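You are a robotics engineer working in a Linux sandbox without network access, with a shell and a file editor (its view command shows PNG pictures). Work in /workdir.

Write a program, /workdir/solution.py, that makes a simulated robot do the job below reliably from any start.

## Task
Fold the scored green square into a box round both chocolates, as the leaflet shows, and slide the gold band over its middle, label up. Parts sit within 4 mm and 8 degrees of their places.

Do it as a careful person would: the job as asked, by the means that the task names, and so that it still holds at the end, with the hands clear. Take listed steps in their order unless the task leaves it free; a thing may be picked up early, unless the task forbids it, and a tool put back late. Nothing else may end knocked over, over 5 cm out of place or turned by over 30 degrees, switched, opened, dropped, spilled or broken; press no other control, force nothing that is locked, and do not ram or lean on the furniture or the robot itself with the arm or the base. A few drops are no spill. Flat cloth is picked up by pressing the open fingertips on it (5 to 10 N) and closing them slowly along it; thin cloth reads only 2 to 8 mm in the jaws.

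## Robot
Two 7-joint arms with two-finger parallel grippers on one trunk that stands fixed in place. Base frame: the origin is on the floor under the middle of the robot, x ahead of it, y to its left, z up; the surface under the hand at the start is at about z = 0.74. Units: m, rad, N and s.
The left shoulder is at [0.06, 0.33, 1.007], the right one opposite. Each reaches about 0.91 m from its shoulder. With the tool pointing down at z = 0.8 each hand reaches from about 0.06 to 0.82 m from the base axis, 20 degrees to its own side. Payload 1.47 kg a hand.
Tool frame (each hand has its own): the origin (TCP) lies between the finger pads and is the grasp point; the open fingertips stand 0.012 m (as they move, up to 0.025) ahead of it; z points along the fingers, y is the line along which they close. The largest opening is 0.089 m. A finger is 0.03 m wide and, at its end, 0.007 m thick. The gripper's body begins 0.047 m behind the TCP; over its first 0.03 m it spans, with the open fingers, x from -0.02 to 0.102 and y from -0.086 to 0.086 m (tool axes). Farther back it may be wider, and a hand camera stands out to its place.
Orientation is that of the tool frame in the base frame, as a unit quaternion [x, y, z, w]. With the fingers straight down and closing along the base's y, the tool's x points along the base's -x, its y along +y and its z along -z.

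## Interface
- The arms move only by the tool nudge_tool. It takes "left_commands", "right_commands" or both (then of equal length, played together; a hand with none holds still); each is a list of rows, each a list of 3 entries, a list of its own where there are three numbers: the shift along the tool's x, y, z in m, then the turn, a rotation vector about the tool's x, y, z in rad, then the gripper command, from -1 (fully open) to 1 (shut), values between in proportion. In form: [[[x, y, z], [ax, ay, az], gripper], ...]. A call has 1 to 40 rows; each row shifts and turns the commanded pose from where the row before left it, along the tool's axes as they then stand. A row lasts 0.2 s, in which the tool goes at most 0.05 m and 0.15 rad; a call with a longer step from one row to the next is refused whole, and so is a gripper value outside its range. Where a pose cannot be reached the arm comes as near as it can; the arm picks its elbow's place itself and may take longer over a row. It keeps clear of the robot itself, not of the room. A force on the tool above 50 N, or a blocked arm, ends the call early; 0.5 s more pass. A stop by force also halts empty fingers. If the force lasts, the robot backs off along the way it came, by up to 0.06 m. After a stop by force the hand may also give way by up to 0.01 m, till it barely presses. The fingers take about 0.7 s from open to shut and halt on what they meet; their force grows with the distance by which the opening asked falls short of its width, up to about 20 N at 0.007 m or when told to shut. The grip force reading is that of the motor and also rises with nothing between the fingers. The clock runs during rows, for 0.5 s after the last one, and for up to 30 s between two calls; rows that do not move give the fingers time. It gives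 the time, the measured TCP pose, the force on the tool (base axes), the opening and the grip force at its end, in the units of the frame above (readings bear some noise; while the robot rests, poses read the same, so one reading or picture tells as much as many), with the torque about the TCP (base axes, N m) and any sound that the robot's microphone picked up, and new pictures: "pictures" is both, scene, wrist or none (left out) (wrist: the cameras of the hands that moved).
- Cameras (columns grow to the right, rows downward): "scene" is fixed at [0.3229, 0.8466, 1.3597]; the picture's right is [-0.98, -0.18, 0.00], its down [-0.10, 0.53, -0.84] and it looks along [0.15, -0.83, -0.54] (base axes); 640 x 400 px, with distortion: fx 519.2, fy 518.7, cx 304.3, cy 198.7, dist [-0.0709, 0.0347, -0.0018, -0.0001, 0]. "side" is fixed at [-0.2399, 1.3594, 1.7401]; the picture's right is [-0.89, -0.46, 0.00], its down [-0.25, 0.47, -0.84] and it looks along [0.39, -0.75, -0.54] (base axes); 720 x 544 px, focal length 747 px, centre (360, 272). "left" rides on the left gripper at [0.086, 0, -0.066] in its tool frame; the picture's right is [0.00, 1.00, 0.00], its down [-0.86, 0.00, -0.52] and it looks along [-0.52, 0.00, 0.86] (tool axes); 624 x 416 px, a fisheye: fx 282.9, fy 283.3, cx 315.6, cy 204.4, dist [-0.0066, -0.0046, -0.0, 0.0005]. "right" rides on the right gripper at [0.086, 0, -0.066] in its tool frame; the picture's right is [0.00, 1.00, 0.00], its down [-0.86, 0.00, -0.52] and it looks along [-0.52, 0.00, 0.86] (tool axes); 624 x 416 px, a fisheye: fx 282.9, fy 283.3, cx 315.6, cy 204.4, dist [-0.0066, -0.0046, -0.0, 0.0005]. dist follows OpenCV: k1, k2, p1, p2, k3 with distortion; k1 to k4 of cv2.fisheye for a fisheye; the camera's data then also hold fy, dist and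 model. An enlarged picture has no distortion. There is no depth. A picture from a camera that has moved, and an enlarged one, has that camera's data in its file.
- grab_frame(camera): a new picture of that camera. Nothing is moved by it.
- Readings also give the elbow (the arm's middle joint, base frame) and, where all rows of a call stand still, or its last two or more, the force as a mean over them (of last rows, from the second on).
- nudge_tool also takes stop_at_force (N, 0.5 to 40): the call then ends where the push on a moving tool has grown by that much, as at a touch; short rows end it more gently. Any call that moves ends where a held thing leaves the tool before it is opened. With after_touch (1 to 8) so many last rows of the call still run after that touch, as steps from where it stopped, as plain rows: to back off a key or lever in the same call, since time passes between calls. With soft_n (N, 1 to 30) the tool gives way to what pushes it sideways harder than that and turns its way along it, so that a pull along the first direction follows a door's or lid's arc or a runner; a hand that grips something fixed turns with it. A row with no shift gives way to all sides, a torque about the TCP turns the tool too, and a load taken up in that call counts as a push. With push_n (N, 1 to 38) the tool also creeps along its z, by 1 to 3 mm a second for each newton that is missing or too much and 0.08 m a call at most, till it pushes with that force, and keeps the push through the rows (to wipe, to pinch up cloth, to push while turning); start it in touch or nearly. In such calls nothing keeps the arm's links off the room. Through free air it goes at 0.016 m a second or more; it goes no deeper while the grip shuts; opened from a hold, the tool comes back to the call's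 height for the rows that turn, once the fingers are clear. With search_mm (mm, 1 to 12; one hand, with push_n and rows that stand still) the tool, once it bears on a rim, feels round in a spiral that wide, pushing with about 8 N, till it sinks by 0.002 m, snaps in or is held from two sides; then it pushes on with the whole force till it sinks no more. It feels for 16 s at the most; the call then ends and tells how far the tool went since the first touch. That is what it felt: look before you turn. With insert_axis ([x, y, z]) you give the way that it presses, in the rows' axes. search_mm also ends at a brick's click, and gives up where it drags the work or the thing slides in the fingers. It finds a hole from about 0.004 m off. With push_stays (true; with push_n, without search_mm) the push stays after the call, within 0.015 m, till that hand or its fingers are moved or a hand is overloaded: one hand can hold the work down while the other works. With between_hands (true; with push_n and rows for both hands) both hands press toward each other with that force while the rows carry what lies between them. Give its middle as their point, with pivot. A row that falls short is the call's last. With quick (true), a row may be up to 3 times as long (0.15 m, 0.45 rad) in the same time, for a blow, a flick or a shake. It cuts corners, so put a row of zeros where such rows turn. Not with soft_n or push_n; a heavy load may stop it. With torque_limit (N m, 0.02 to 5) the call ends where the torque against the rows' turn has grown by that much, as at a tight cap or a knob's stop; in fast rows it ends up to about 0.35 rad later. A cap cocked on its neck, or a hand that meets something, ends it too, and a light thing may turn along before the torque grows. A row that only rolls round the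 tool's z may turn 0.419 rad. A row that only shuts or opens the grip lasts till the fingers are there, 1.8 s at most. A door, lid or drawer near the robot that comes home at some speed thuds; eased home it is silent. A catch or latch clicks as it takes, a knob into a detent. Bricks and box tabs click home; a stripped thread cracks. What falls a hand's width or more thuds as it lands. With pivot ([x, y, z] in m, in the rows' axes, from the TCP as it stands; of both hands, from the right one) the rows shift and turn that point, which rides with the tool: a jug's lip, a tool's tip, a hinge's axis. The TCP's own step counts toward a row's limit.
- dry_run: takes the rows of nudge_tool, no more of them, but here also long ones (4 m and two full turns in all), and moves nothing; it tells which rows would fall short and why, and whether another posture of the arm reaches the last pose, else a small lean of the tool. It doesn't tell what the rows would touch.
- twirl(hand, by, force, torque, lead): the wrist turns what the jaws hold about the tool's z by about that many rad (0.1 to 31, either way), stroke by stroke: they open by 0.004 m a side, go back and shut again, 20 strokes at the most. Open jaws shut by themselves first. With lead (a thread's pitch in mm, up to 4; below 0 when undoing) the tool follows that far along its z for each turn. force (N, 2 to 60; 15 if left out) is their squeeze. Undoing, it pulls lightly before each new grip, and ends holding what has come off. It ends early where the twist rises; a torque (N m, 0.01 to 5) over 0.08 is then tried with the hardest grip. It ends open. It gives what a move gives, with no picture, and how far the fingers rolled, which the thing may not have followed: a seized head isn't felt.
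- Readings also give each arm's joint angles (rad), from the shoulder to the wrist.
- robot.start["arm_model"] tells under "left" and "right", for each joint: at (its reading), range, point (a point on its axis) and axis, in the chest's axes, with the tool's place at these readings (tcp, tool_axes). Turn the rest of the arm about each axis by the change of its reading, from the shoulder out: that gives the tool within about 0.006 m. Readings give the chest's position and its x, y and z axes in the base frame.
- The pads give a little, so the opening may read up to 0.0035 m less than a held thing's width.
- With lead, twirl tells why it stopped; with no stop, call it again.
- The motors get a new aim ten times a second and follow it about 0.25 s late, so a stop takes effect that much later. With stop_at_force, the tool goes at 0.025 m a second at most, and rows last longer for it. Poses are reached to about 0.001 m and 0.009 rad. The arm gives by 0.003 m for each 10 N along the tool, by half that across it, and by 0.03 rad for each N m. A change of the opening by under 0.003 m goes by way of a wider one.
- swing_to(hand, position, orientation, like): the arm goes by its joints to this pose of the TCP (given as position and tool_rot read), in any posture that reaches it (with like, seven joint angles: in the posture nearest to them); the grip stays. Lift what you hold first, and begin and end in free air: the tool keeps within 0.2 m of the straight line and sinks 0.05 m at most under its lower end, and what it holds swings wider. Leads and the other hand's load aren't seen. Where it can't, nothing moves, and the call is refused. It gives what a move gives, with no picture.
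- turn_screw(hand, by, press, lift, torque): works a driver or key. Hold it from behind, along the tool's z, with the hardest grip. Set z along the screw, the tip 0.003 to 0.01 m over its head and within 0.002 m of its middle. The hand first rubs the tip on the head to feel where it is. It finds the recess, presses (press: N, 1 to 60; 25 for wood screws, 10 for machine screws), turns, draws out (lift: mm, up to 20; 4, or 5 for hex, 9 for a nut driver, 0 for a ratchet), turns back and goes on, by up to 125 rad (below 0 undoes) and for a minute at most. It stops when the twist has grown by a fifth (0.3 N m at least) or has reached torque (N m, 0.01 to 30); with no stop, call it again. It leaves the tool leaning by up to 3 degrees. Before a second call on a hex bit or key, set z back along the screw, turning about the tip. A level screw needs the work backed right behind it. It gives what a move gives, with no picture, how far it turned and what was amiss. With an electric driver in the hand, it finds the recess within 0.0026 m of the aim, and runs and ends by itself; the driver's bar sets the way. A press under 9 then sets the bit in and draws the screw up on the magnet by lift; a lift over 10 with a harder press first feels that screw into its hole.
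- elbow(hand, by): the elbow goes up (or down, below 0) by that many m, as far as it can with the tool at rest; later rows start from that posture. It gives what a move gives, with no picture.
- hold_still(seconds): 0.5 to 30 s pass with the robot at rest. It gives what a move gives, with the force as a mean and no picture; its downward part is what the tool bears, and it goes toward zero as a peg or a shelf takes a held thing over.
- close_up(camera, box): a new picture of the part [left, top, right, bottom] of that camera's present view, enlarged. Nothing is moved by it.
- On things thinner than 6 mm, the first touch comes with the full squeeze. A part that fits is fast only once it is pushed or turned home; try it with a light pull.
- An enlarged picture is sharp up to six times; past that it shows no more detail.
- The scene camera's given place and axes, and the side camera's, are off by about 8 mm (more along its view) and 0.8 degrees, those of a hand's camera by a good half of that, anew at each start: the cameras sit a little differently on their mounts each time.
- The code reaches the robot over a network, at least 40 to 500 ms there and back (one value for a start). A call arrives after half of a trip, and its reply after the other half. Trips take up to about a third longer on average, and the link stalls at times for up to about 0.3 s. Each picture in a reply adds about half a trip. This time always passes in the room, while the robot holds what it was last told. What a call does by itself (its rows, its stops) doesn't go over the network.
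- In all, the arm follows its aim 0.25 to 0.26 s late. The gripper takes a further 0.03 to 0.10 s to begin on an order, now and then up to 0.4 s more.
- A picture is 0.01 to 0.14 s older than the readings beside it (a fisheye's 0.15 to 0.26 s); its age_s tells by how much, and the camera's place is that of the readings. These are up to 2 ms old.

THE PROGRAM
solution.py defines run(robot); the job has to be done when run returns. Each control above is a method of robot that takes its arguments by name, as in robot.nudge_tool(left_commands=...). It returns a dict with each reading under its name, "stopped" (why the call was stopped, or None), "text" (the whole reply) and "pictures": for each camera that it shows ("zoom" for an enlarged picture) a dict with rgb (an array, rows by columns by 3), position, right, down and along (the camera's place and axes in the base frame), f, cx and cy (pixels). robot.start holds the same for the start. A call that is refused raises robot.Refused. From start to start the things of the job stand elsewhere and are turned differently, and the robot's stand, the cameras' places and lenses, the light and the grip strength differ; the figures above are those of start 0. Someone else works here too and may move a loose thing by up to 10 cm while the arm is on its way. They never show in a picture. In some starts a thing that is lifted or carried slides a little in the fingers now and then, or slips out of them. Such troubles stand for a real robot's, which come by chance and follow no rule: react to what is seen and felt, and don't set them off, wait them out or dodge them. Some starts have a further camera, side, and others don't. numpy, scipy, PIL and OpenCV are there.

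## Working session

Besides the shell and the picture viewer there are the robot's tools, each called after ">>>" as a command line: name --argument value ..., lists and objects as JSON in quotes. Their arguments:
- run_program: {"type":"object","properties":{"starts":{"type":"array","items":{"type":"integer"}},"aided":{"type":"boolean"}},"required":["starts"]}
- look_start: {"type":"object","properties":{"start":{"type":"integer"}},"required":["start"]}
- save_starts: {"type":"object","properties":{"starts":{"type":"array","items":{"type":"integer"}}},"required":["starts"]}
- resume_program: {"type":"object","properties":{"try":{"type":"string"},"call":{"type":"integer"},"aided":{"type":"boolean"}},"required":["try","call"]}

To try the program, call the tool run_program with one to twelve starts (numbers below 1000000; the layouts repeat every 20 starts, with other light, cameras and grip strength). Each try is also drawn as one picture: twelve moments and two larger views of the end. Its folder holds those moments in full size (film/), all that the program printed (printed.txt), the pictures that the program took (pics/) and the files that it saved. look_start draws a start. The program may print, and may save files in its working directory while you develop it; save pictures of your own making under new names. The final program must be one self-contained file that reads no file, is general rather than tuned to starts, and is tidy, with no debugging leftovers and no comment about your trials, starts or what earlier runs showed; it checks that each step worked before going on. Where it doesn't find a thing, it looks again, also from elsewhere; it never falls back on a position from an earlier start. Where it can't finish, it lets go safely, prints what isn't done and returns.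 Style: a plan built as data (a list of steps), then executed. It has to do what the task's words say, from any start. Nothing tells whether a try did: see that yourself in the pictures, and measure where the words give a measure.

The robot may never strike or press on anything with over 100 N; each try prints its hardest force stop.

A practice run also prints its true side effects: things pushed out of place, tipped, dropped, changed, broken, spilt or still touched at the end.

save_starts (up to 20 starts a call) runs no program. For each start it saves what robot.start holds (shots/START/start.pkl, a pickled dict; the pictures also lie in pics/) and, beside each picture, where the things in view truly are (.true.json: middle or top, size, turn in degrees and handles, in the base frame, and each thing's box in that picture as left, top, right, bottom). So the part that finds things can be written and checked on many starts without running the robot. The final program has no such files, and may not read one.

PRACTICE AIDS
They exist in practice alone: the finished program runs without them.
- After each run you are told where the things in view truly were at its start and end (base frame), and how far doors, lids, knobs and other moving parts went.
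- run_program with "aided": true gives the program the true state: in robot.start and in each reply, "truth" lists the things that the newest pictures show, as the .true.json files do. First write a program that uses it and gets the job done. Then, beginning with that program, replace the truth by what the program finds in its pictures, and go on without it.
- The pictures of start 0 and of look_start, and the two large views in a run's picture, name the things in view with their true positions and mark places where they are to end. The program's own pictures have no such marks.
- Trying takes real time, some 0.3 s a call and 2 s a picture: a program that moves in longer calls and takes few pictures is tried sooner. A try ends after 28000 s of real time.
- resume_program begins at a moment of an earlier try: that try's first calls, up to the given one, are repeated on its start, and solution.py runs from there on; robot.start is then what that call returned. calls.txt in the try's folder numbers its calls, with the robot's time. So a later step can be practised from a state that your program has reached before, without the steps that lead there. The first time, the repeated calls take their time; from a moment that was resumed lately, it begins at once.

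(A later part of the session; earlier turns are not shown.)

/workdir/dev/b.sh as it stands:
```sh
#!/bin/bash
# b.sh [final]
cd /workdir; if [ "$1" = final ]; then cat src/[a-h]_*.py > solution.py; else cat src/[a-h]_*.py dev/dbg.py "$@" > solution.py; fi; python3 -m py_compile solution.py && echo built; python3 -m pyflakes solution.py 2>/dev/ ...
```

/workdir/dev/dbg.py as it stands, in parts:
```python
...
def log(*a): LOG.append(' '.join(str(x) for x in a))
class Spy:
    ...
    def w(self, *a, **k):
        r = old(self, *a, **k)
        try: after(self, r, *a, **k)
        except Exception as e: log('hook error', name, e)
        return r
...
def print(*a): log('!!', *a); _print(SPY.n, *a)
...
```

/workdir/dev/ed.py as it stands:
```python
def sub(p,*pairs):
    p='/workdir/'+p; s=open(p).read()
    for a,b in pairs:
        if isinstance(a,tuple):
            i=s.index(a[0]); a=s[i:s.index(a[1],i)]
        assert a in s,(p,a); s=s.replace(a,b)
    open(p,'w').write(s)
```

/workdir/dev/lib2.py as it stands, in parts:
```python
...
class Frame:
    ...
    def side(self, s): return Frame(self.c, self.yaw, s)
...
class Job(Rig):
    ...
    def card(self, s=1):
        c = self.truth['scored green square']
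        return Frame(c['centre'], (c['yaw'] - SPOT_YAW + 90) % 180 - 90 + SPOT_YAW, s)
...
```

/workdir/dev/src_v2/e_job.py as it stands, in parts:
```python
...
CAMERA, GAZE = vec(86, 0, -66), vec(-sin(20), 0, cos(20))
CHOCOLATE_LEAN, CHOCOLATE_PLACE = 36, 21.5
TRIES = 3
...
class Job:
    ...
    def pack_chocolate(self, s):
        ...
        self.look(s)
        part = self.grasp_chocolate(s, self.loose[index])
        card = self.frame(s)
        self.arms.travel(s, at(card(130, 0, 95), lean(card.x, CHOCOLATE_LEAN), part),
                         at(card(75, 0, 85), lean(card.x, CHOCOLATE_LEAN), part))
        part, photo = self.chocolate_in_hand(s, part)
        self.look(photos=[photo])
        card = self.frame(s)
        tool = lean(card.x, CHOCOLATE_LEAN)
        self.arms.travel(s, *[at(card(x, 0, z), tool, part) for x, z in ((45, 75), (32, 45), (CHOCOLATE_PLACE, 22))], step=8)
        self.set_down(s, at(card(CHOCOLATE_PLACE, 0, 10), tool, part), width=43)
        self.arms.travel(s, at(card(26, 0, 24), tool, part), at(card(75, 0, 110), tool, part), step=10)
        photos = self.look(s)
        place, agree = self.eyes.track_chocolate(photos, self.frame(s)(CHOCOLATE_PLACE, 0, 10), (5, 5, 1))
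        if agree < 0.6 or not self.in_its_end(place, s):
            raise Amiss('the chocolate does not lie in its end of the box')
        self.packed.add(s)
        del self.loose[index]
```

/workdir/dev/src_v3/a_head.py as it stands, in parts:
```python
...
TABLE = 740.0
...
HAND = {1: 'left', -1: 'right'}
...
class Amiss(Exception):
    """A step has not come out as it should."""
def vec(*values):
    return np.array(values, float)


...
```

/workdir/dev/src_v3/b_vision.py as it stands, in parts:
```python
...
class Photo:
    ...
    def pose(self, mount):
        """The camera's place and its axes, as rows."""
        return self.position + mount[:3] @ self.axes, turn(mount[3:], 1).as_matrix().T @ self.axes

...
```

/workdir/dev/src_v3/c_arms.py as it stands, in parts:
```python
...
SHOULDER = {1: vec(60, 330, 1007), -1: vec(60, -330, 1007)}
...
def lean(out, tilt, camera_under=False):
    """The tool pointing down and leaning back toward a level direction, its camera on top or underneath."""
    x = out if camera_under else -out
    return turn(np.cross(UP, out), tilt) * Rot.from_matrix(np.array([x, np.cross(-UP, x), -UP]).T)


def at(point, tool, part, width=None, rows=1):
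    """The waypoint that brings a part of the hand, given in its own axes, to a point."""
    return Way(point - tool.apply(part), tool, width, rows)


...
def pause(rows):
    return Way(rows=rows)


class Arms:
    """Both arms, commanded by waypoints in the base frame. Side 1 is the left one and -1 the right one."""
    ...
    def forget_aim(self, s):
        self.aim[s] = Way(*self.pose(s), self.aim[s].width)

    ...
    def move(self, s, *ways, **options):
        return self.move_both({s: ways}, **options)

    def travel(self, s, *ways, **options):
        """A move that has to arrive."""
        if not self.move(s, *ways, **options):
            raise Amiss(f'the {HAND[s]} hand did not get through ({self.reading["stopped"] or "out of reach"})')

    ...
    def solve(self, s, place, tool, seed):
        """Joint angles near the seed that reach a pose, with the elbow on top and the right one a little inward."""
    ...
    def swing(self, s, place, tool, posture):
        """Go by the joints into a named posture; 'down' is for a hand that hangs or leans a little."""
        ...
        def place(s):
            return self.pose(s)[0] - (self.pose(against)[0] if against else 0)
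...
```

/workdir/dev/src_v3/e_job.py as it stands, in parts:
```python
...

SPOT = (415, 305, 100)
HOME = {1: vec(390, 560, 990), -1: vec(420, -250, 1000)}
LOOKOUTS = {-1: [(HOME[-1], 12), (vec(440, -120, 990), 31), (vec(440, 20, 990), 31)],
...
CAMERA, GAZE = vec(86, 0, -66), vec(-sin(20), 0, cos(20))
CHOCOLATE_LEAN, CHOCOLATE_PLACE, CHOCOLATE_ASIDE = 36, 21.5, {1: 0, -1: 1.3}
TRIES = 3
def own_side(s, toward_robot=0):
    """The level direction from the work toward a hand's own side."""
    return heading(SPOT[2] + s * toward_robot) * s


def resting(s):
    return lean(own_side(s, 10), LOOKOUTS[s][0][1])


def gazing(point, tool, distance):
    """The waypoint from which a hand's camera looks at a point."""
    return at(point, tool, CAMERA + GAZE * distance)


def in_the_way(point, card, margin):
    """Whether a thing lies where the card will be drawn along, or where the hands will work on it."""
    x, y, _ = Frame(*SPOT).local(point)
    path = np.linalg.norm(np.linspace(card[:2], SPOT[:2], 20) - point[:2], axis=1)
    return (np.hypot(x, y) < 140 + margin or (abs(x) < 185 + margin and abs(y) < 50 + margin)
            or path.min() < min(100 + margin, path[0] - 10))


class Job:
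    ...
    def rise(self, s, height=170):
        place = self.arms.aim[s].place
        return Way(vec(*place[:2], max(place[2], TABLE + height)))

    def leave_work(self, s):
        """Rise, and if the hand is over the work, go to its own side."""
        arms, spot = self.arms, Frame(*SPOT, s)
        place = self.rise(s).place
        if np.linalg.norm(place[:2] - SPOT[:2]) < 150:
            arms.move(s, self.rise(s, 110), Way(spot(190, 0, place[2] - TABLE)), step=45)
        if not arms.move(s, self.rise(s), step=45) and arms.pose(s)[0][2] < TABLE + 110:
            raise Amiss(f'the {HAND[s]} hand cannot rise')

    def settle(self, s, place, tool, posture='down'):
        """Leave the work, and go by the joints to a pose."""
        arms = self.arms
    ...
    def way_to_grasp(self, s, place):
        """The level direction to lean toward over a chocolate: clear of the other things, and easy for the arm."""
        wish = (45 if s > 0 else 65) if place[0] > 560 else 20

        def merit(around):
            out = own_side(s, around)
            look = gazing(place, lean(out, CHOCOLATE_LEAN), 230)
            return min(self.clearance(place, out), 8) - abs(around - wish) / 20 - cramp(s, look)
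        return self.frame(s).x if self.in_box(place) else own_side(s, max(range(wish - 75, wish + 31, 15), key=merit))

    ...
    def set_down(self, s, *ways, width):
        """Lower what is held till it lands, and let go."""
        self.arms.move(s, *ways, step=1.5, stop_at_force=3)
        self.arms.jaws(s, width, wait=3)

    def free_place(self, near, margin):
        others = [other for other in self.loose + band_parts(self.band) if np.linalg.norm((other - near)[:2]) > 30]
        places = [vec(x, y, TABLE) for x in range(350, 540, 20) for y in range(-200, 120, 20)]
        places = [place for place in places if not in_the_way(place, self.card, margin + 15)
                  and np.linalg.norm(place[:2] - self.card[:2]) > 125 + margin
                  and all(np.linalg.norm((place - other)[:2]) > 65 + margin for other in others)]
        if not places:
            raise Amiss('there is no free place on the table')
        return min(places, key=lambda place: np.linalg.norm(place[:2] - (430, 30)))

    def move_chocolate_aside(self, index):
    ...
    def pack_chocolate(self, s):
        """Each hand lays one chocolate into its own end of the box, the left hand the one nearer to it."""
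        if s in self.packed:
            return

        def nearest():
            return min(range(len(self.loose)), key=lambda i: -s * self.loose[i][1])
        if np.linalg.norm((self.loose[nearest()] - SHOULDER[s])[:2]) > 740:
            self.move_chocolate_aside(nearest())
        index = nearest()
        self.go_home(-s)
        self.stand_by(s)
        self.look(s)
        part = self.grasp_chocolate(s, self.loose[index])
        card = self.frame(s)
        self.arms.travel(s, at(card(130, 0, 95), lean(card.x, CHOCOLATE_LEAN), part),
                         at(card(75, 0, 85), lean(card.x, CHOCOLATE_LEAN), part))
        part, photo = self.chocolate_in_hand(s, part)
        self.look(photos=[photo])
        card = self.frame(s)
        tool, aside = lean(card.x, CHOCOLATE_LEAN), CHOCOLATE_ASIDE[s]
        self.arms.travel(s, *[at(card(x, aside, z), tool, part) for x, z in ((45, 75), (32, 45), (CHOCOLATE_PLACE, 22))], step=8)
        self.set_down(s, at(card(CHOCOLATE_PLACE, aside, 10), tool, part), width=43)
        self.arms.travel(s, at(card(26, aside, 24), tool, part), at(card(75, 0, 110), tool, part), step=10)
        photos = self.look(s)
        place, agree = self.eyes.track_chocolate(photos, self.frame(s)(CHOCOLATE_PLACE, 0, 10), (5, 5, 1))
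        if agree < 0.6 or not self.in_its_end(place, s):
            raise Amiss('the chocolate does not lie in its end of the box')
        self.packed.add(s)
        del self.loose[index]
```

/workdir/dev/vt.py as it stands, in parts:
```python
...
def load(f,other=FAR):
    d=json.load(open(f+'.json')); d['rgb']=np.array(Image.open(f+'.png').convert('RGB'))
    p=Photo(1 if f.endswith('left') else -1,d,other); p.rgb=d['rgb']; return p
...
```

```bash
cd /workdir; python3 - <<'EOF'
import sys; sys.path.insert(0, 'dev')
from ed import sub
sub('src/e_job.py',
("CHOCOLATE_LEAN, CHOCOLATE_PLACE, CHOCOLATE_ASIDE = 36, 21.5, {1: 0, -1: 1.3}", "CHOCOLATE_LEAN, CHOCOLATE_PLACE = 36, 21.5"),
("""        \"\"\"Rise, and if the hand is over the work, go to its own side.\"\"\"
""", """        \"\"\"Rise, and if the hand is over the work, go to its own side. An arm that is at a joint's end swings home.\"\"\"
"""),
("""        if not arms.move(s, self.rise(s), step=45) and arms.pose(s)[0][2] < TABLE + 110:
            raise Amiss(f'the {HAND[s]} hand cannot rise')
""", """        if not arms.move(s, self.rise(s), step=45) and arms.pose(s)[0][2] < TABLE + 110:
            if arms.pose(s)[0][2] < TABLE + 55:
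                raise Amiss(f'the {HAND[s]} hand cannot rise')
            arms.swing(s, HOME[s], resting(s), 'down')
"""),
("""        return min(places, key=lambda place: np.linalg.norm(place[:2] - (430, 30)))
""", """        return min(places, key=lambda place: np.linalg.norm(place[:2] - MIDWAY) + 2 * max(-place[1], 0))
"""),
("SPOT = (415, 305, 100)\n", "SPOT, MIDWAY = (415, 305, 100), (490, 50)\n"),
("""def in_the_way(point""", """def handy(s, point):
    \"\"\"Whether a thing is within a hand's easy reach; the left one does not reach across the robot's middle.\"\"\"
    return np.linalg.norm((point - SHOULDER[s])[:2]) < 740 and (s < 0 or point[1] > -5)


def in_the_way(point"""),
("""        if np.linalg.norm((self.loose[nearest()] - SHOULDER[s])[:2]) > 740:
""", """        if not handy(s, self.loose[nearest()]):
"""),
("""        tool, aside = lean(card.x, CHOCOLATE_LEAN), CHOCOLATE_ASIDE[s]
        self.arms.travel(s, *[at(card(x, aside, z), tool, part) for x, z in ((45, 75), (32, 45), (CHOCOLATE_PLACE, 22))], step=8)
        self.set_down(s, at(card(CHOCOLATE_PLACE, aside, 10), tool, part), width=43)
        self.arms.travel(s, at(card(26, aside, 24), tool, part), at(card(75, 0, 110), tool, part), step=10)
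""", """        tool = lean(card.x, CHOCOLATE_LEAN)

        def over(x, z):
            return at(card(x, 0, z), tool, part)
        self.arms.travel(s, over(45, 75), over(32, 45), over(CHOCOLATE_PLACE, 26), pause(2), step=8)
        self.arms.forget_aim(s)
        self.set_down(s, over(CHOCOLATE_PLACE, 20), over(CHOCOLATE_PLACE, 10), width=43)
        self.arms.travel(s, over(26, 24), over(75, 110), step=10)
"""))
EOF
dev/b.sh; for d in 036_start23 040_start34 038_start38 038_start32 037_start45 038_start24 040_start41 037_start33; do echo $d; grep -B1 -A3 'gaze<go_and_gaze<grasp' runs/$d/elbows.txt | grep -v '^--' | awk '{split($4,p,","); z=p[3]+0; if (z<915 && p[2]+0<300) print $4, $6}' | tail -n 4 | tr '\n' ' '; echo; done
```

```text
built
036_start23
[413,111,871] q[1.4,-0.4,-0.9,2.8,0.8,0.1,-1.3] [454,39,811] q[2.6,-0.5,-1.9,2.5,0.8,-0.2,-1.4] [455,40,779] q[2.7,-0.7,-2.0,2.5,0.8,-0.4,-1.4] [455,40,779] q[2.7,-0.7,-2.0,2.5,0.8,-0.4,-1.4] 
040_start34
[385,111,872] q[1.0,-0.3,-0.5,2.8,1.0,0.4,-1.7] [408,28,813] q[1.1,0.1,-0.5,2.5,1.6,0.4,-2.1] [408,30,780] q[1.1,0.3,-0.4,2.5,1.8,0.5,-2.3] [408,30,780] q[1.1,0.3,-0.4,2.5,1.8,0.5,-2.3] 
038_start38
[320,120,864] q[1.0,-0.5,-0.6,2.9,0.7,0.5,-1.7] [322,36,805] q[1.5,-0.0,-0.7,2.7,1.5,0.4,-2.2] [321,39,774] q[1.4,0.1,-0.7,2.6,1.7,0.5,-2.4] [321,39,774] q[1.4,0.1,-0.7,2.6,1.7,0.5,-2.4] 
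038_start32
[423,83,869] q[1.0,-0.1,-0.4,2.6,1.3,0.2,-1.7] [467,8,809] q[1.1,0.3,-0.4,2.3,1.8,0.3,-2.0] [466,10,779] q[1.0,0.4,-0.4,2.3,1.9,0.3,-2.1] [466,10,779] q[1.0,0.4,-0.4,2.3,1.9,0.3,-2.1] 
037_start45
[460,85,866] q[0.7,-0.0,-0.1,2.5,1.3,0.3,-1.7] [501,15,805] q[0.7,0.3,-0.0,2.2,1.6,0.2,-1.9] [500,14,774] q[0.7,0.4,-0.0,2.2,1.8,0.2,-2.1] [501,14,775] q[0.7,0.4,-0.0,2.2,1.8,0.2,-2.1] 
038_start24
[421,103,873] q[1.1,-0.2,-0.5,2.7,1.2,0.2,-1.6] [466,31,811] q[1.2,0.3,-0.5,2.3,1.7,0.3,-2.0] [466,31,778] q[1.1,0.4,-0.5,2.3,1.9,0.4,-2.1] [466,31,778] q[1.1,0.4,-0.5,2.3,1.9,0.4,-2.1] 
040_start41
[397,256,862] q[0.6,-0.5,-0.6,2.9,0.7,0.4,-1.7] [440,184,802] q[1.1,0.0,-0.9,2.6,1.6,0.4,-2.2] [439,185,773] q[1.1,0.2,-0.8,2.6,1.8,0.6,-2.4] [439,185,773] q[1.1,0.2,-0.8,2.6,1.8,0.6,-2.4] 
037_start33
[299,240,863] q[0.4,-0.5,-0.5,2.8,0.5,1.0,-2.2] [279,155,806] q[0.7,-0.3,-0.4,2.9,0.9,0.7,-2.3] [280,156,774] q[0.8,-0.1,-0.4,2.9,1.1,0.6,-2.5] [279,156,773] q[0.8,-0.1,-0.4,2.9,1.1,0.6,-2.5] 
```

```bash
cd /workdir; dev/b.sh final; python3 - <<'EOF'
import numpy as np, pickle, glob, solution as S
st = pickle.load(open(sorted(glob.glob('shots/*/start.pkl'))[0], 'rb'))
class R: start = st
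A = S.Arms(R)
def q(s, way):
    arm = complex(*(way.place - S.SHOULDER[s])[:2])
    seed = [-s * np.angle(arm), 0, 0, 2, 0, 1, s * np.angle(complex(*way.tool.as_matrix()[:2, 0]) / arm)]
    return A.solve(s, way.place, way.tool, np.array(seed))
for p in ((320, 40), (280, 156), (410, 30), (440, 185), (466, 10), (490, 50), (530, 30), (407, 209)):
    out = f'{p}'
    for around in (20, 0, -20, -40):
        tool = S.lean(S.own_side(1, around), 36); w = S.gazing(S.vec(*p, 750), tool, 230)
        wr = w.place + tool.apply(S.WRIST); j = q(1, w._replace(place=S.vec(*w.place[:2], 910)))
        out += f' | {around}: d {np.linalg.norm(wr - S.SHOULDER[1]):.0f} x {wr[0]:.0f} q {j[0]:.1f} {j[1]:.1f} {j[2]:.1f} {j[3]:.1f} {j[5]:.1f}'
    print(out)
EOF
```

```text
built
(320, 40) | 20: d 174 x 200 q 0.5 -1.1 0.3 3.2 0.6 | 0: d 233 x 278 q 0.8 -0.8 -0.4 3.0 0.5 | -20: d 312 x 362 q 0.7 -0.5 -0.4 2.7 0.8 | -40: d 393 x 440 q 0.5 -0.1 -0.2 2.4 1.1
(280, 156) | 20: d 122 x 160 q -1.2 -2.0 0.5 3.2 2.3 | 0: d 198 x 238 q 0.1 -1.1 -0.4 3.1 1.1 | -20: d 275 x 322 q 0.3 -0.7 -0.4 2.8 1.1 | -40: d 347 x 400 q 0.3 -0.3 -0.3 2.6 1.3
(410, 30) | 20: d 255 x 290 q 1.0 -0.6 -0.5 3.0 0.2 | 0: d 321 x 368 q 0.7 -0.4 -0.3 2.7 0.6 | -20: d 401 x 452 q 0.4 -0.1 -0.2 2.4 0.9 | -40: d 482 x 530 q 0.3 0.1 -0.1 2.1 1.2
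(440, 185) | 20: d 274 x 320 q 0.4 -0.6 -0.5 2.9 0.6 | 0: d 355 x 398 q 0.1 -0.3 -0.3 2.6 0.9 | -20: d 435 x 482 q -0.0 -0.0 -0.2 2.3 1.2 | -40: d 507 x 560 q -0.1 0.2 -0.0 2.0 1.4
(466, 10) | 20: d 313 x 346 q 1.0 -0.3 -0.4 2.7 0.2 | 0: d 379 x 424 q 0.5 -0.1 -0.2 2.5 0.7 | -20: d 459 x 508 q 0.3 0.1 -0.1 2.2 1.0 | -40: d 541 x 586 q 0.2 0.3 0.1 1.9 1.2
(490, 50) | 20: d 324 x 370 q 0.7 -0.3 -0.3 2.7 0.4 | 0: d 396 x 448 q 0.4 -0.1 -0.2 2.4 0.7 | -20: d 477 x 532 q 0.2 0.1 -0.0 2.1 1.0 | -40: d 558 x 610 q 0.1 0.4 0.1 1.8 1.3
(530, 30) | 20: d 367 x 410 q 0.5 -0.1 -0.1 2.5 0.4 | 0: d 437 x 488 q 0.3 0.0 -0.1 2.3 0.8 | -20: d 519 x 572 q 0.1 0.3 0.0 2.0 1.0 | -40: d 600 x 650 q 0.1 0.5 0.1 1.6 1.3
(407, 209) | 20: d 250 x 287 q 0.2 -0.8 -0.5 3.0 0.7 | 0: d 332 x 365 q 0.1 -0.4 -0.4 2.7 1.0 | -20: d 410 x 449 q -0.0 -0.1 -0.2 2.4 1.2 | -40: d 478 x 527 q -0.1 0.1 -0.1 2.1 1.4
```

```bash
cd /workdir; python3 - <<'EOF'
import sys; sys.path.insert(0, 'dev')
from ed import sub
sub('src/e_job.py',
("""        wish = (45 if s > 0 else 65) if place[0] > 560 else 20
""", """        wish = np.interp(place[0], [360, 555, 565], [-40, 20, 45] if s > 0 else [20, 20, 65])
        choices = max(wish, 20) + np.arange(-75, 31, 15)
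"""),
("own_side(s, max(range(wish - 75, wish + 31, 15), key=merit))", "own_side(s, max(choices, key=merit))"))
EOF
dev/b.sh
cat > dev/pl.py <<'EOF'
import glob, re, ast, sys, numpy as np
for d in sorted(glob.glob(f'runs/{sys.argv[1]}_start*')):
    L = open(d + '/log.txt').read().splitlines(); E = open(d + '/elbows.txt').read().splitlines(); out = d[5:]
    for nxt in ('== lay in the second', '== fold in the left'):
        j = next((i for i, l in enumerate(L) if l.startswith(nxt)), None)
        m = j and re.search(r'choc (\[\[.*\]\])', L[j-2]); out += ' ' + (m.group(1) if m else '-')
    m = [re.search(r'choc (\[\[.*\]\])', l) for l in L]; m = [x for x in m if x]; out += ' end ' + (m[-1].group(1) if m else '-')
    print(out)
    for i, l in enumerate(E):
        if 'gaze<go_and_gaze<grasp' in l:
            P = [re.findall(r'([lr]) (\[.*?\]) e(\[.*?\]) q(\[.*?\])', x) for x in E[i:i+4] if 'grasp' in x]
            k = 0 if ast.literal_eval(P[0][0][1])[2] < 900 else 1
            print('   ', 'lr'[k], P[-1][k][1], P[0][k][3], P[-1][k][3])
    for l in L:
        if re.search('SHORT|!!|PRESS', l) and 'box is folded' not in l: print('   ', l.strip()[:130])
EOF
```

```text
built
```

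>>> run_program --starts '[59,42,38,33,26,34]' --aided true

```text
start 59: the program ran to its end; ended at 1066 s after 551 calls; force stops 0; side effects: none; picture: runs/044_start59/film.png
truly, at the start (base frame, m): scored green square middle [0.411, 0.171, 0.741], turned 172.0 degrees; gold paper band middle [0.558, 0.17, 0.758], turned -38.0 degrees; round chocolate middle [0.366, -0.128, 0.752], turned 109.0 degrees; round chocolate middle [0.53, -0.181, 0.749], turned -172.0 degrees; scored green square front point middle [0.422, 0.243, 0.751], turned to 16.0 degrees (shut 86.0, open 0.0); swap trimmings board middle [0.471, -0.061, 0.743], turned -85.0 degrees; scored green square front wall middle [0.418, 0.216, 0.743], turned to 9.0 degrees (shut 90.0, open 0.0); scored green square left front tab middle [0.471, 0.201, 0.746], turned to 22.0 degrees (shut 90.0, open 0.0); scored green square right front tab middle [0.362, 0.217, 0.746], turned to 22.0 degrees (shut 90.0, open 0.0); scored green square left point middle [0.491, 0.159, 0.749], turned to 16.0 degrees (shut 90.0, open 0.0); scored green square right point middle [0.331, 0.182, 0.749], turned to 16.0 degrees (shut 90.0, open 0.0); scored green square left wall middle [0.468, 0.162, 0.743], turned to 8.9 degrees (shut 90.0, open 0.0); scored green square right wall middle [0.354, 0.179, 0.743], turned to 8.9 degrees (shut 90.0, open 0.0); scored green square back point middle [0.4, 0.098, 0.751], turned to 16.0 degrees (shut 90.0, open 0.0); scored green square back wall middle [0.404, 0.125, 0.743], turned to 9.0 degrees (shut 90.0, open 0.0); scored green square left back tab middle [0.46, 0.124, 0.746], turned to 22.0 degrees (shut 90.0, open 0.0)
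truly, at the end (base frame, m): scored green square middle [0.414, 0.308, 0.742], turned 102.0 degrees; gold paper band middle [0.413, 0.308, 0.758], turned -79.0 degrees; round chocolate middle [0.41, 0.326, 0.751], turned 109.0 degrees; round chocolate middle [0.416, 0.285, 0.751], turned -152.0 degrees; scored green square right point middle [0.407, 0.339, 0.768], turned to 85.6 degrees (shut 90.0, open 0.0); scored green square right wall middle [0.404, 0.351, 0.755], turned to 92.1 degrees (shut 90.0, open 0.0); scored green square left point middle [0.421, 0.275, 0.768], turned to 87.0 degrees (shut 90.0, open 0.0); scored green square left wall middle [0.423, 0.264, 0.755], turned to 90.7 degrees (shut 90.0, open 0.0); scored green square right back tab middle [0.376, 0.336, 0.752], turned to 89.9 degrees (shut 90.0, open 0.0); scored green square left back tab middle [0.392, 0.266, 0.752], turned to 89.9 degrees (shut 90.0, open 0.0); scored green square front point middle [0.43, 0.311, 0.771], turned to 82.9 degrees (shut 86.0, open 0.0); scored green square back point middle [0.398, 0.304, 0.77], turned to 87.4 degrees (shut 90.0, open 0.0); scored green square front wall middle [0.445, 0.314, 0.755], turned to 91.0 degrees (shut 90.0, open 0.0); scored green square back wall middle [0.383, 0.301, 0.755], turned to 91.0 degrees (shut 90.0, open 0.0); swap trimmings board middle [0.471, -0.061, 0.743], turned -85.0 degrees; swap box leaflet middle [0.759, 0.21, 0.873], turned -85.0 degrees
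truly, parts that move: scored green square front point turns from 86 (shut) to 0 (open) degrees: 16 at the start, -8.1 to 87.6 on the way, 82.9 at the end; scored green square front wall turns from 90 (shut) to 0 (open) degrees: 9 at the start, 0 to 134.3 on the way, 91 at the end; scored green square left front tab turns from 90 (shut) to 0 (open) degrees: 22 at the start, 22 to 145.6 on the way, 89.9 at the end; scored green square right front tab turns from 90 (shut) to 0 (open) degrees: 22 at the start, 22 to 145.8 on the way, 89.8 at the end; scored green square left point turns from 90 (shut) to 0 (open) degrees: 16 at the start, 16 to 109 on the way, 87 at the end; scored green square right point turns from 90 (shut) to 0 (open) degrees: 16 at the start, 16 to 111.8 on the way, 85.6 at the end; scored green square left wall turns from 90 (shut) to 0 (open) degrees: 8.9 at the start, 5.8 to 96.3 on the way, 90.7 at the end; scored green square right wall turns from 90 (shut) to 0 (open) degrees: 8.9 at the start, 4.3 to 96.6 on the way, 92.1 at the end
551 The box is folded round both chocolates, with the band on its middle.

start 42: the program ran to its end; ended at 1297 s after 666 calls; force stops 0; side effects: none; picture: runs/044_start42/film.png
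truly, at the start (base frame, m): scored green square middle [0.348, 0.141, 0.741], turned 67.0 degrees; gold paper band middle [0.34, -0.015, 0.758], turned -33.0 degrees; round chocolate middle [0.389, -0.142, 0.755], turned -124.0 degrees; round chocolate middle [0.557, -0.145, 0.753], turned 67.0 degrees; scored green square front point middle [0.415, 0.113, 0.751], turned to 16.0 degrees (shut 86.0, open 0.0); scored green square right front tab middle [0.405, 0.177, 0.746], turned to 22.0 degrees (shut 90.0, open 0.0); scored green square front wall middle [0.39, 0.123, 0.743], turned to 9.0 degrees (shut 90.0, open 0.0); scored green square right point middle [0.379, 0.216, 0.749], turned to 16.0 degrees (shut 90.0, open 0.0); scored green square right wall middle [0.37, 0.194, 0.743], turned to 8.9 degrees (shut 90.0, open 0.0); scored green square left front tab middle [0.362, 0.075, 0.746], turned to 22.0 degrees (shut 90.0, open 0.0); scored green square right back tab middle [0.334, 0.207, 0.746], turned to 22.0 degrees (shut 90.0, open 0.0); scored green square left wall middle [0.325, 0.088, 0.743], turned to 8.9 degrees (shut 90.0, open 0.0); scored green square left point middle [0.316, 0.066, 0.749], turned to 16.0 degrees (shut 90.0, open 0.0); scored green square back wall middle [0.306, 0.159, 0.743], turned to 9.0 degrees (shut 90.0, open 0.0); scored green square back point middle [0.281, 0.169, 0.751], turned to 16.0 degrees (shut 90.0, open 0.0); scored green square left back tab middle [0.291, 0.105, 0.746], turned to 22.0 degrees (shut 90.0, open 0.0)
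truly, at the end (base frame, m): scored green square middle [0.431, 0.314, 0.742], turned 109.0 degrees; gold paper band middle [0.432, 0.315, 0.758], turned -72.0 degrees; round chocolate middle [0.425, 0.332, 0.751], turned -125.0 degrees; round chocolate middle [0.439, 0.294, 0.751], turned 114.0 degrees; scored green square right point middle [0.41, 0.375, 0.769], turned to 60.8 degrees (shut 90.0, open 0.0); scored green square left point middle [0.453, 0.253, 0.768], turned to 59.0 degrees (shut 90.0, open 0.0); scored green square right wall middle [0.413, 0.367, 0.749], turned to 36.8 degrees (shut 90.0, open 0.0); scored green square right front tab middle [0.443, 0.37, 0.755], turned to 95.5 degrees (shut 90.0, open 0.0); scored green square right back tab middle [0.388, 0.351, 0.755], turned to 104.6 degrees (shut 90.0, open 0.0); scored green square left wall middle [0.449, 0.262, 0.749], turned to 36.8 degrees (shut 90.0, open 0.0); scored green square left back tab middle [0.421, 0.259, 0.755], turned to 104.6 degrees (shut 90.0, open 0.0); scored green square left front tab middle [0.475, 0.278, 0.755], turned to 95.5 degrees (shut 90.0, open 0.0); scored green square front point middle [0.445, 0.319, 0.771], turned to 78.3 degrees (shut 86.0, open 0.0); scored green square back point middle [0.421, 0.311, 0.769], turned to 76.1 degrees (shut 90.0, open 0.0); scored green square front wall middle [0.46, 0.325, 0.755], turned to 95.6 degrees (shut 90.0, open 0.0); scored green square back wall middle [0.404, 0.305, 0.755], turned to 102.8 degrees (shut 90.0, open 0.0)
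truly, parts that move: scored green square front point turns from 86 (shut) to 0 (open) degrees: 16 at the start, 14.1 to 87.6 on the way, 78.3 at the end; scored green square right front tab turns from 90 (shut) to 0 (open) degrees: 22 at the start, 22 to 153.2 on the way, 95.5 at the end; scored green square front wall turns from 90 (shut) to 0 (open) degrees: 9 at the start, 3.4 to 119.4 on the way, 95.6 at the end; scored green square right point turns from 90 (shut) to 0 (open) degrees: 16 at the start, 16 to 109.3 on the way, 60.8 at the end; scored green square right wall turns from 90 (shut) to 0 (open) degrees: 8.9 at the start, 1.3 to 95.1 on the way, 36.8 at the end; scored green square left front tab turns from 90 (shut) to 0 (open) degrees: 22 at the start, 22 to 130 on the way, 95.5 at the end; scored green square right back tab turns from 90 (shut) to 0 (open) degrees: 22 at the start, 22 to 149.1 on the way, 104.6 at the end; scored green square left wall turns from 90 (shut) to 0 (open) degrees: 8.9 at the start, 3.3 to 96.3 on the way, 36.8 at the end
529 centre the band: the band does not stay on the middle of the box
588 square the ends and check the box: the walls do not stand square
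614 square the ends and check the box: the walls do not stand square
640 square the ends and check the box: the walls do not stand square
666 square the ends and check the box: the walls do not stand square
666 Not done: square the ends and check the box; take the right hand away; take the left hand away

start 38: the program ran to its end; ended at 900 s after 523 calls; force stops 0; side effects: none; picture: runs/044_start38/film.png
truly, at the start (base frame, m): scored green square middle [0.4, 0.193, 0.741], turned 87.0 degrees; gold paper band middle [0.293, -0.147, 0.764], turned 123.0 degrees; round chocolate middle [0.322, 0.027, 0.749], turned -36.0 degrees; round chocolate middle [0.492, -0.108, 0.753], turned 76.0 degrees; swap trimmings board middle [0.387, -0.102, 0.743], turned -90.0 degrees; scored green square front point middle [0.473, 0.189, 0.751], turned to 16.0 degrees (shut 86.0, open 0.0); scored green square left front tab middle [0.435, 0.136, 0.746], turned to 22.0 degrees (shut 90.0, open 0.0); scored green square front wall middle [0.446, 0.191, 0.743], turned to 9.0 degrees (shut 90.0, open 0.0); scored green square left point middle [0.395, 0.112, 0.749], turned to 16.0 degrees (shut 90.0, open 0.0); scored green square left wall middle [0.397, 0.135, 0.743], turned to 8.9 degrees (shut 90.0, open 0.0); scored green square right front tab middle [0.442, 0.246, 0.746], turned to 22.0 degrees (shut 90.0, open 0.0); scored green square left back tab middle [0.358, 0.14, 0.746], turned to 22.0 degrees (shut 90.0, open 0.0); scored green square back point middle [0.327, 0.198, 0.751], turned to 16.0 degrees (shut 90.0, open 0.0); scored green square back wall middle [0.355, 0.196, 0.743], turned to 9.0 degrees (shut 90.0, open 0.0);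 scored green square right point middle [0.405, 0.274, 0.749], turned to 16.0 degrees (shut 90.0, open 0.0); scored green square right wall middle [0.404, 0.251, 0.743], turned to 8.9 degrees (shut 90.0, open 0.0)
truly, at the end (base frame, m): scored green square middle [0.42, 0.308, 0.742], turned 104.0 degrees; gold paper band middle [0.42, 0.309, 0.758], turned 103.0 degrees; round chocolate middle [0.414, 0.326, 0.751], turned 6.0 degrees; round chocolate middle [0.424, 0.286, 0.751], turned 99.0 degrees; scored green square right point middle [0.412, 0.34, 0.768], turned to 85.4 degrees (shut 90.0, open 0.0); scored green square right wall middle [0.409, 0.351, 0.755], turned to 92.3 degrees (shut 90.0, open 0.0); scored green square left point middle [0.428, 0.277, 0.768], turned to 85.1 degrees (shut 90.0, open 0.0); scored green square left wall middle [0.431, 0.265, 0.755], turned to 92.6 degrees (shut 90.0, open 0.0); scored green square right front tab middle [0.441, 0.35, 0.752], turned to 89.7 degrees (shut 90.0, open 0.0); scored green square left back tab middle [0.399, 0.266, 0.752], turned to 89.7 degrees (shut 90.0, open 0.0); scored green square right back tab middle [0.382, 0.335, 0.752], turned to 89.7 degrees (shut 90.0, open 0.0); scored green square left front tab middle [0.458, 0.281, 0.752], turned to 89.8 degrees (shut 90.0, open 0.0); scored green square front point middle [0.436, 0.312, 0.771], turned to 82.9 degrees (shut 86.0, open 0.0); scored green square back point middle [0.404, 0.304, 0.77], turned to 87.5 degrees (shut 90.0, open 0.0); scored green square front wall middle [0.451, 0.316, 0.755], turned to 91.0 degrees (shut 90.0, open 0.0); scored green square back wall middle [0.389, 0.3, 0.755], turned to 91.0 degrees (shut 90.0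, open 0.0)
truly, parts that move: scored green square front point turns from 86 (shut) to 0 (open) degrees: 16 at the start, -5 to 88 on the way, 82.9 at the end; scored green square left front tab turns from 90 (shut) to 0 (open) degrees: 22 at the start, 22 to 139.8 on the way, 89.8 at the end; scored green square front wall turns from 90 (shut) to 0 (open) degrees: 9 at the start, 1.5 to 130.1 on the way, 91 at the end; scored green square left point turns from 90 (shut) to 0 (open) degrees: 16 at the start, 16 to 106.5 on the way, 85.1 at the end; scored green square left wall turns from 90 (shut) to 0 (open) degrees: 8.9 at the start, 4.7 to 96.3 on the way, 92.6 at the end; scored green square right front tab turns from 90 (shut) to 0 (open) degrees: 22 at the start, 22 to 139.9 on the way, 89.7 at the end; scored green square left back tab turns from 90 (shut) to 0 (open) degrees: 22 at the start, 22 to 135.3 on the way, 89.7 at the end; scored green square back point turns from 90 (shut) to 0 (open) degrees: 16 at the start, 5.9 to 91 on the way, 87.5 at the end
523 The box is folded round both chocolates, with the band on its middle.

start 33: the program ran to its end; ended at 1059 s after 529 calls; force stops 0; side effects: none; picture: runs/044_start33/film.png
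truly, at the start (base frame, m): scored green square middle [0.463, 0.179, 0.741], turned 149.0 degrees; gold paper band middle [0.353, -0.153, 0.764], turned -105.0 degrees; round chocolate middle [0.315, -0.039, 0.755], turned -152.0 degrees; round chocolate middle [0.277, 0.148, 0.749], turned 179.0 degrees; scored green square front point middle [0.5, 0.242, 0.751], turned to 16.0 degrees (shut 86.0, open 0.0); scored green square right front tab middle [0.435, 0.241, 0.746], turned to 22.0 degrees (shut 90.0, open 0.0); scored green square right point middle [0.393, 0.221, 0.749], turned to 16.0 degrees (shut 90.0, open 0.0); scored green square front wall middle [0.486, 0.219, 0.743], turned to 9.0 degrees (shut 90.0, open 0.0); scored green square right wall middle [0.413, 0.209, 0.743], turned to 8.9 degrees (shut 90.0, open 0.0); scored green square right back tab middle [0.396, 0.175, 0.746], turned to 22.0 degrees (shut 90.0, open 0.0); scored green square left front tab middle [0.53, 0.184, 0.746], turned to 22.0 degrees (shut 90.0, open 0.0); scored green square back wall middle [0.439, 0.14, 0.743], turned to 9.0 degrees (shut 90.0, open 0.0); scored green square left wall middle [0.513, 0.15, 0.743], turned to 8.9 degrees (shut 90.0, open 0.0); scored green square back point middle [0.425, 0.117, 0.751], turned to 16.0 degrees (shut 90.0, open 0.0); scored green square left point middle [0.533, 0.138, 0.749], turned to 16.0 degrees (shut 90.0, open 0.0); scored green square left back tab middle [0.491, 0.118, 0.746], turned to 22.0 degrees (shut 90.0, open 0.0)
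truly, at the end (base frame, m): scored green square middle [0.417, 0.308, 0.742], turned 103.0 degrees; gold paper band middle [0.417, 0.308, 0.758], turned -77.0 degrees; round chocolate middle [0.421, 0.286, 0.751], turned -143.0 degrees; round chocolate middle [0.412, 0.329, 0.751], turned -135.0 degrees; scored green square right point middle [0.409, 0.34, 0.768], turned to 87.0 degrees (shut 90.0, open 0.0); scored green square right wall middle [0.406, 0.352, 0.755], turned to 90.7 degrees (shut 90.0, open 0.0); scored green square left point middle [0.425, 0.276, 0.768], turned to 86.6 degrees (shut 90.0, open 0.0); scored green square left wall middle [0.427, 0.265, 0.755], turned to 91.1 degrees (shut 90.0, open 0.0); scored green square right front tab middle [0.438, 0.35, 0.752], turned to 89.7 degrees (shut 90.0, open 0.0); scored green square left back tab middle [0.396, 0.266, 0.752], turned to 89.8 degrees (shut 90.0, open 0.0); scored green square right back tab middle [0.379, 0.336, 0.752], turned to 89.8 degrees (shut 90.0, open 0.0); scored green square left front tab middle [0.455, 0.28, 0.752], turned to 89.7 degrees (shut 90.0, open 0.0); scored green square front point middle [0.433, 0.312, 0.771], turned to 82.9 degrees (shut 86.0, open 0.0); scored green square back point middle [0.401, 0.304, 0.77], turned to 87.5 degrees (shut 90.0, open 0.0); scored green square front wall middle [0.448, 0.315, 0.755], turned to 91.0 degrees (shut 90.0, open 0.0); scored green square back wall middle [0.386, 0.301, 0.755], turned to 91.0 degrees (shut 90.0, open 0.0)
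truly, parts that move: scored green square front point turns from 86 (shut) to 0 (open) degrees: 16 at the start, 2.3 to 88.5 on the way, 82.9 at the end; scored green square right front tab turns from 90 (shut) to 0 (open) degrees: 22 at the start, 22 to 139.7 on the way, 89.7 at the end; scored green square right point turns from 90 (shut) to 0 (open) degrees: 16 at the start, 16 to 108.9 on the way, 87 at the end; scored green square front wall turns from 90 (shut) to 0 (open) degrees: 9 at the start, 0 to 129.8 on the way, 91 at the end; scored green square right wall turns from 90 (shut) to 0 (open) degrees: 8.9 at the start, 0 to 96.7 on the way, 90.7 at the end; scored green square right back tab turns from 90 (shut) to 0 (open) degrees: 22 at the start, 22 to 144.3 on the way, 89.8 at the end; scored green square left front tab turns from 90 (shut) to 0 (open) degrees: 22 at the start, 22 to 139.7 on the way, 89.7 at the end; scored green square back wall turns from 90 (shut) to 0 (open) degrees: 9 at the start, 0 to 133.9 on the way, 91 at the end
529 The box is folded round both chocolates, with the band on its middle.

start 26: the program ran to its end; ended at 1263 s after 614 calls; force stops 0; side effects: none; picture: runs/044_start26/film.png
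truly, at the start (base frame, m): scored green square middle [0.468, 0.176, 0.741], turned -175.0 degrees; gold paper band middle [0.353, -0.163, 0.764], turned 150.0 degrees; round chocolate middle [0.588, -0.118, 0.749], turned -153.0 degrees; round chocolate middle [0.355, -0.019, 0.755], turned 0.0 degrees; scored green square front point middle [0.462, 0.249, 0.751], turned to 16.0 degrees (shut 86.0, open 0.0); scored green square left front tab middle [0.52, 0.219, 0.746], turned to 22.0 degrees (shut 90.0, open 0.0); scored green square front wall middle [0.464, 0.222, 0.743], turned to 9.0 degrees (shut 90.0, open 0.0); scored green square left point middle [0.549, 0.183, 0.749], turned to 16.0 degrees (shut 90.0, open 0.0); scored green square left wall middle [0.525, 0.181, 0.743], turned to 8.9 degrees (shut 90.0, open 0.0); scored green square right front tab middle [0.409, 0.21, 0.746], turned to 22.0 degrees (shut 90.0, open 0.0); scored green square left back tab middle [0.526, 0.142, 0.746], turned to 22.0 degrees (shut 90.0, open 0.0); scored green square right wall middle [0.41, 0.171, 0.743], turned to 8.9 degrees (shut 90.0, open 0.0); scored green square right point middle [0.387, 0.169, 0.749], turned to 16.0 degrees (shut 90.0, open 0.0); scored green square back wall middle [0.471, 0.131, 0.743], turned to 9.0 degrees (shut 90.0, open 0.0); scored green square back point middle [0.474, 0.103, 0.751], turned to 16.0 degrees (shut 90.0, open 0.0); scored green square right back tab middle [0.416, 0.133, 0.746], turned to 22.0 degrees (shut 90.0, open 0.0)
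truly, at the end (base frame, m): scored green square middle [0.42, 0.307, 0.742], turned 103.0 degrees; gold paper band middle [0.42, 0.306, 0.758], turned 102.0 degrees; round chocolate middle [0.424, 0.285, 0.751], turned -85.0 degrees; round chocolate middle [0.416, 0.326, 0.751], turned 2.0 degrees; scored green square right point middle [0.413, 0.338, 0.768], turned to 83.2 degrees (shut 90.0, open 0.0); scored green square right wall middle [0.41, 0.35, 0.755], turned to 94.4 degrees (shut 90.0, open 0.0); scored green square left point middle [0.428, 0.275, 0.768], turned to 86.2 degrees (shut 90.0, open 0.0); scored green square left wall middle [0.43, 0.264, 0.755], turned to 91.5 degrees (shut 90.0, open 0.0); scored green square left back tab middle [0.399, 0.265, 0.752], turned to 89.8 degrees (shut 90.0, open 0.0); scored green square right front tab middle [0.442, 0.349, 0.752], turned to 89.7 degrees (shut 90.0, open 0.0); scored green square right back tab middle [0.382, 0.335, 0.752], turned to 89.8 degrees (shut 90.0, open 0.0); scored green square left front tab middle [0.458, 0.279, 0.752], turned to 89.8 degrees (shut 90.0, open 0.0); scored green square front point middle [0.436, 0.311, 0.771], turned to 82.9 degrees (shut 86.0, open 0.0); scored green square back point middle [0.404, 0.303, 0.77], turned to 87.4 degrees (shut 90.0, open 0.0); scored green square front wall middle [0.451, 0.315, 0.755], turned to 91.0 degrees (shut 90.0, open 0.0); scored green square back wall middle [0.389, 0.3, 0.755], turned to 91.0 degrees (shut 90.0, open 0.0)
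truly, parts that move: scored green square front point turns from 86 (shut) to 0 (open) degrees: 16 at the start, -8.5 to 87.9 on the way, 82.9 at the end; scored green square left front tab turns from 90 (shut) to 0 (open) degrees: 22 at the start, 22 to 142.5 on the way, 89.8 at the end; scored green square front wall turns from 90 (shut) to 0 (open) degrees: 9 at the start, 1 to 131.7 on the way, 91 at the end; scored green square left point turns from 90 (shut) to 0 (open) degrees: 16 at the start, 16 to 110.9 on the way, 86.2 at the end; scored green square left wall turns from 90 (shut) to 0 (open) degrees: 8.9 at the start, 3.5 to 96.3 on the way, 91.5 at the end; scored green square right front tab turns from 90 (shut) to 0 (open) degrees: 22 at the start, 22 to 142.5 on the way, 89.7 at the end; scored green square left back tab turns from 90 (shut) to 0 (open) degrees: 22 at the start, 22 to 144.1 on the way, 89.8 at the end; scored green square right wall turns from 90 (shut) to 0 (open) degrees: 8.9 at the start, 2.5 to 96.2 on the way, 94.4 at the end
312 lay in the second chocolate: the chocolate is no longer where it was seen
566 centre the band: the band does not stay on the middle of the box
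614 The box is folded round both chocolates, with the band on its middle.

start 34: the program ran to its end; ended at 975 s after 554 calls; force stops 0; side effects: none; picture: runs/044_start34/film.png
truly, at the start (base frame, m): scored green square middle [0.368, 0.345, 0.741], turned 88.0 degrees; gold paper band middle [0.52, 0.029, 0.761], turned -110.0 degrees; round chocolate middle [0.407, 0.2, 0.749], turned -81.0 degrees; round chocolate middle [0.474, 0.206, 0.749], turned -50.0 degrees; swap trimmings board middle [0.387, -0.001, 0.743], turned -102.0 degrees; scored green square right point middle [0.371, 0.426, 0.749], turned to 16.0 degrees (shut 90.0, open 0.0); scored green square right front tab middle [0.408, 0.399, 0.746], turned to 22.0 degrees (shut 90.0, open 0.0); scored green square right wall middle [0.37, 0.403, 0.743], turned to 8.9 degrees (shut 90.0, open 0.0); scored green square right back tab middle [0.331, 0.401, 0.746], turned to 22.0 degrees (shut 90.0, open 0.0); scored green square front point middle [0.441, 0.342, 0.751], turned to 16.0 degrees (shut 86.0, open 0.0); scored green square front wall middle [0.413, 0.343, 0.743], turned to 9.0 degrees (shut 90.0, open 0.0); scored green square back point middle [0.295, 0.347, 0.751], turned to 16.0 degrees (shut 90.0, open 0.0); scored green square back wall middle [0.322, 0.346, 0.743], turned to 9.0 degrees (shut 90.0, open 0.0); scored green square left point middle [0.365, 0.264, 0.749], turned to 16.0 degrees (shut 90.0, open 0.0); scored green square left front tab middle [0.404, 0.288, 0.746], turned to 22.0 degrees (shut 90.0, open 0.0); scored green square left wall middle [0.366, 0.287, 0.743], turned to 8.9 degrees (shut 90.0, open 0.0)
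truly, at the end (base frame, m): scored green square middle [0.416, 0.313, 0.742], turned 103.0 degrees; gold paper band middle [0.416, 0.313, 0.758], turned -77.0 degrees; round chocolate middle [0.411, 0.332, 0.751], turned -22.0 degrees; round chocolate middle [0.419, 0.29, 0.751], turned 2.0 degrees; scored green square right point middle [0.409, 0.344, 0.768], turned to 85.9 degrees (shut 90.0, open 0.0); scored green square right wall middle [0.406, 0.356, 0.755], turned to 91.8 degrees (shut 90.0, open 0.0); scored green square right front tab middle [0.438, 0.354, 0.752], turned to 89.7 degrees (shut 90.0, open 0.0); swap trimmings board middle [0.387, -0.001, 0.743], turned -102.0 degrees; scored green square left point middle [0.424, 0.28, 0.768], turned to 86.6 degrees (shut 90.0, open 0.0); scored green square right back tab middle [0.379, 0.341, 0.752], turned to 89.7 degrees (shut 90.0, open 0.0); scored green square left wall middle [0.426, 0.269, 0.755], turned to 91.0 degrees (shut 90.0, open 0.0); scored green square left back tab middle [0.395, 0.271, 0.752], turned to 89.7 degrees (shut 90.0, open 0.0); scored green square front point middle [0.433, 0.316, 0.771], turned to 82.9 degrees (shut 86.0, open 0.0); scored green square left front tab middle [0.454, 0.284, 0.752], turned to 89.7 degrees (shut 90.0, open 0.0); scored green square back point middle [0.4, 0.309, 0.77], turned to 87.5 degrees (shut 90.0, open 0.0); scored green square front wall middle [0.447, 0.32, 0.755], turned to 91.0 degrees (shut 90.0, open 0.0)
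truly, parts that move: scored green square right point turns from 90 (shut) to 0 (open) degrees: 16 at the start, 16 to 111.1 on the way, 85.9 at the end; scored green square right front tab turns from 90 (shut) to 0 (open) degrees: 22 at the start, 22 to 142.7 on the way, 89.7 at the end; scored green square right wall turns from 90 (shut) to 0 (open) degrees: 8.9 at the start, 4.9 to 96.2 on the way, 91.8 at the end; scored green square right back tab turns from 90 (shut) to 0 (open) degrees: 22 at the start, 22 to 143.3 on the way, 89.7 at the end; scored green square front point turns from 86 (shut) to 0 (open) degrees: 16 at the start, -6.7 to 88.1 on the way, 82.9 at the end; scored green square front wall turns from 90 (shut) to 0 (open) degrees: 9 at the start, 1.1 to 132 on the way, 91 at the end; scored green square back point turns from 90 (shut) to 0 (open) degrees: 16 at the start, -9.9 to 91.1 on the way, 87.5 at the end; scored green square back wall turns from 90 (shut) to 0 (open) degrees: 9 at the start, 1.2 to 133.2 on the way, 91 at the end
554 The box is folded round both chocolates, with the band on its middle.
```

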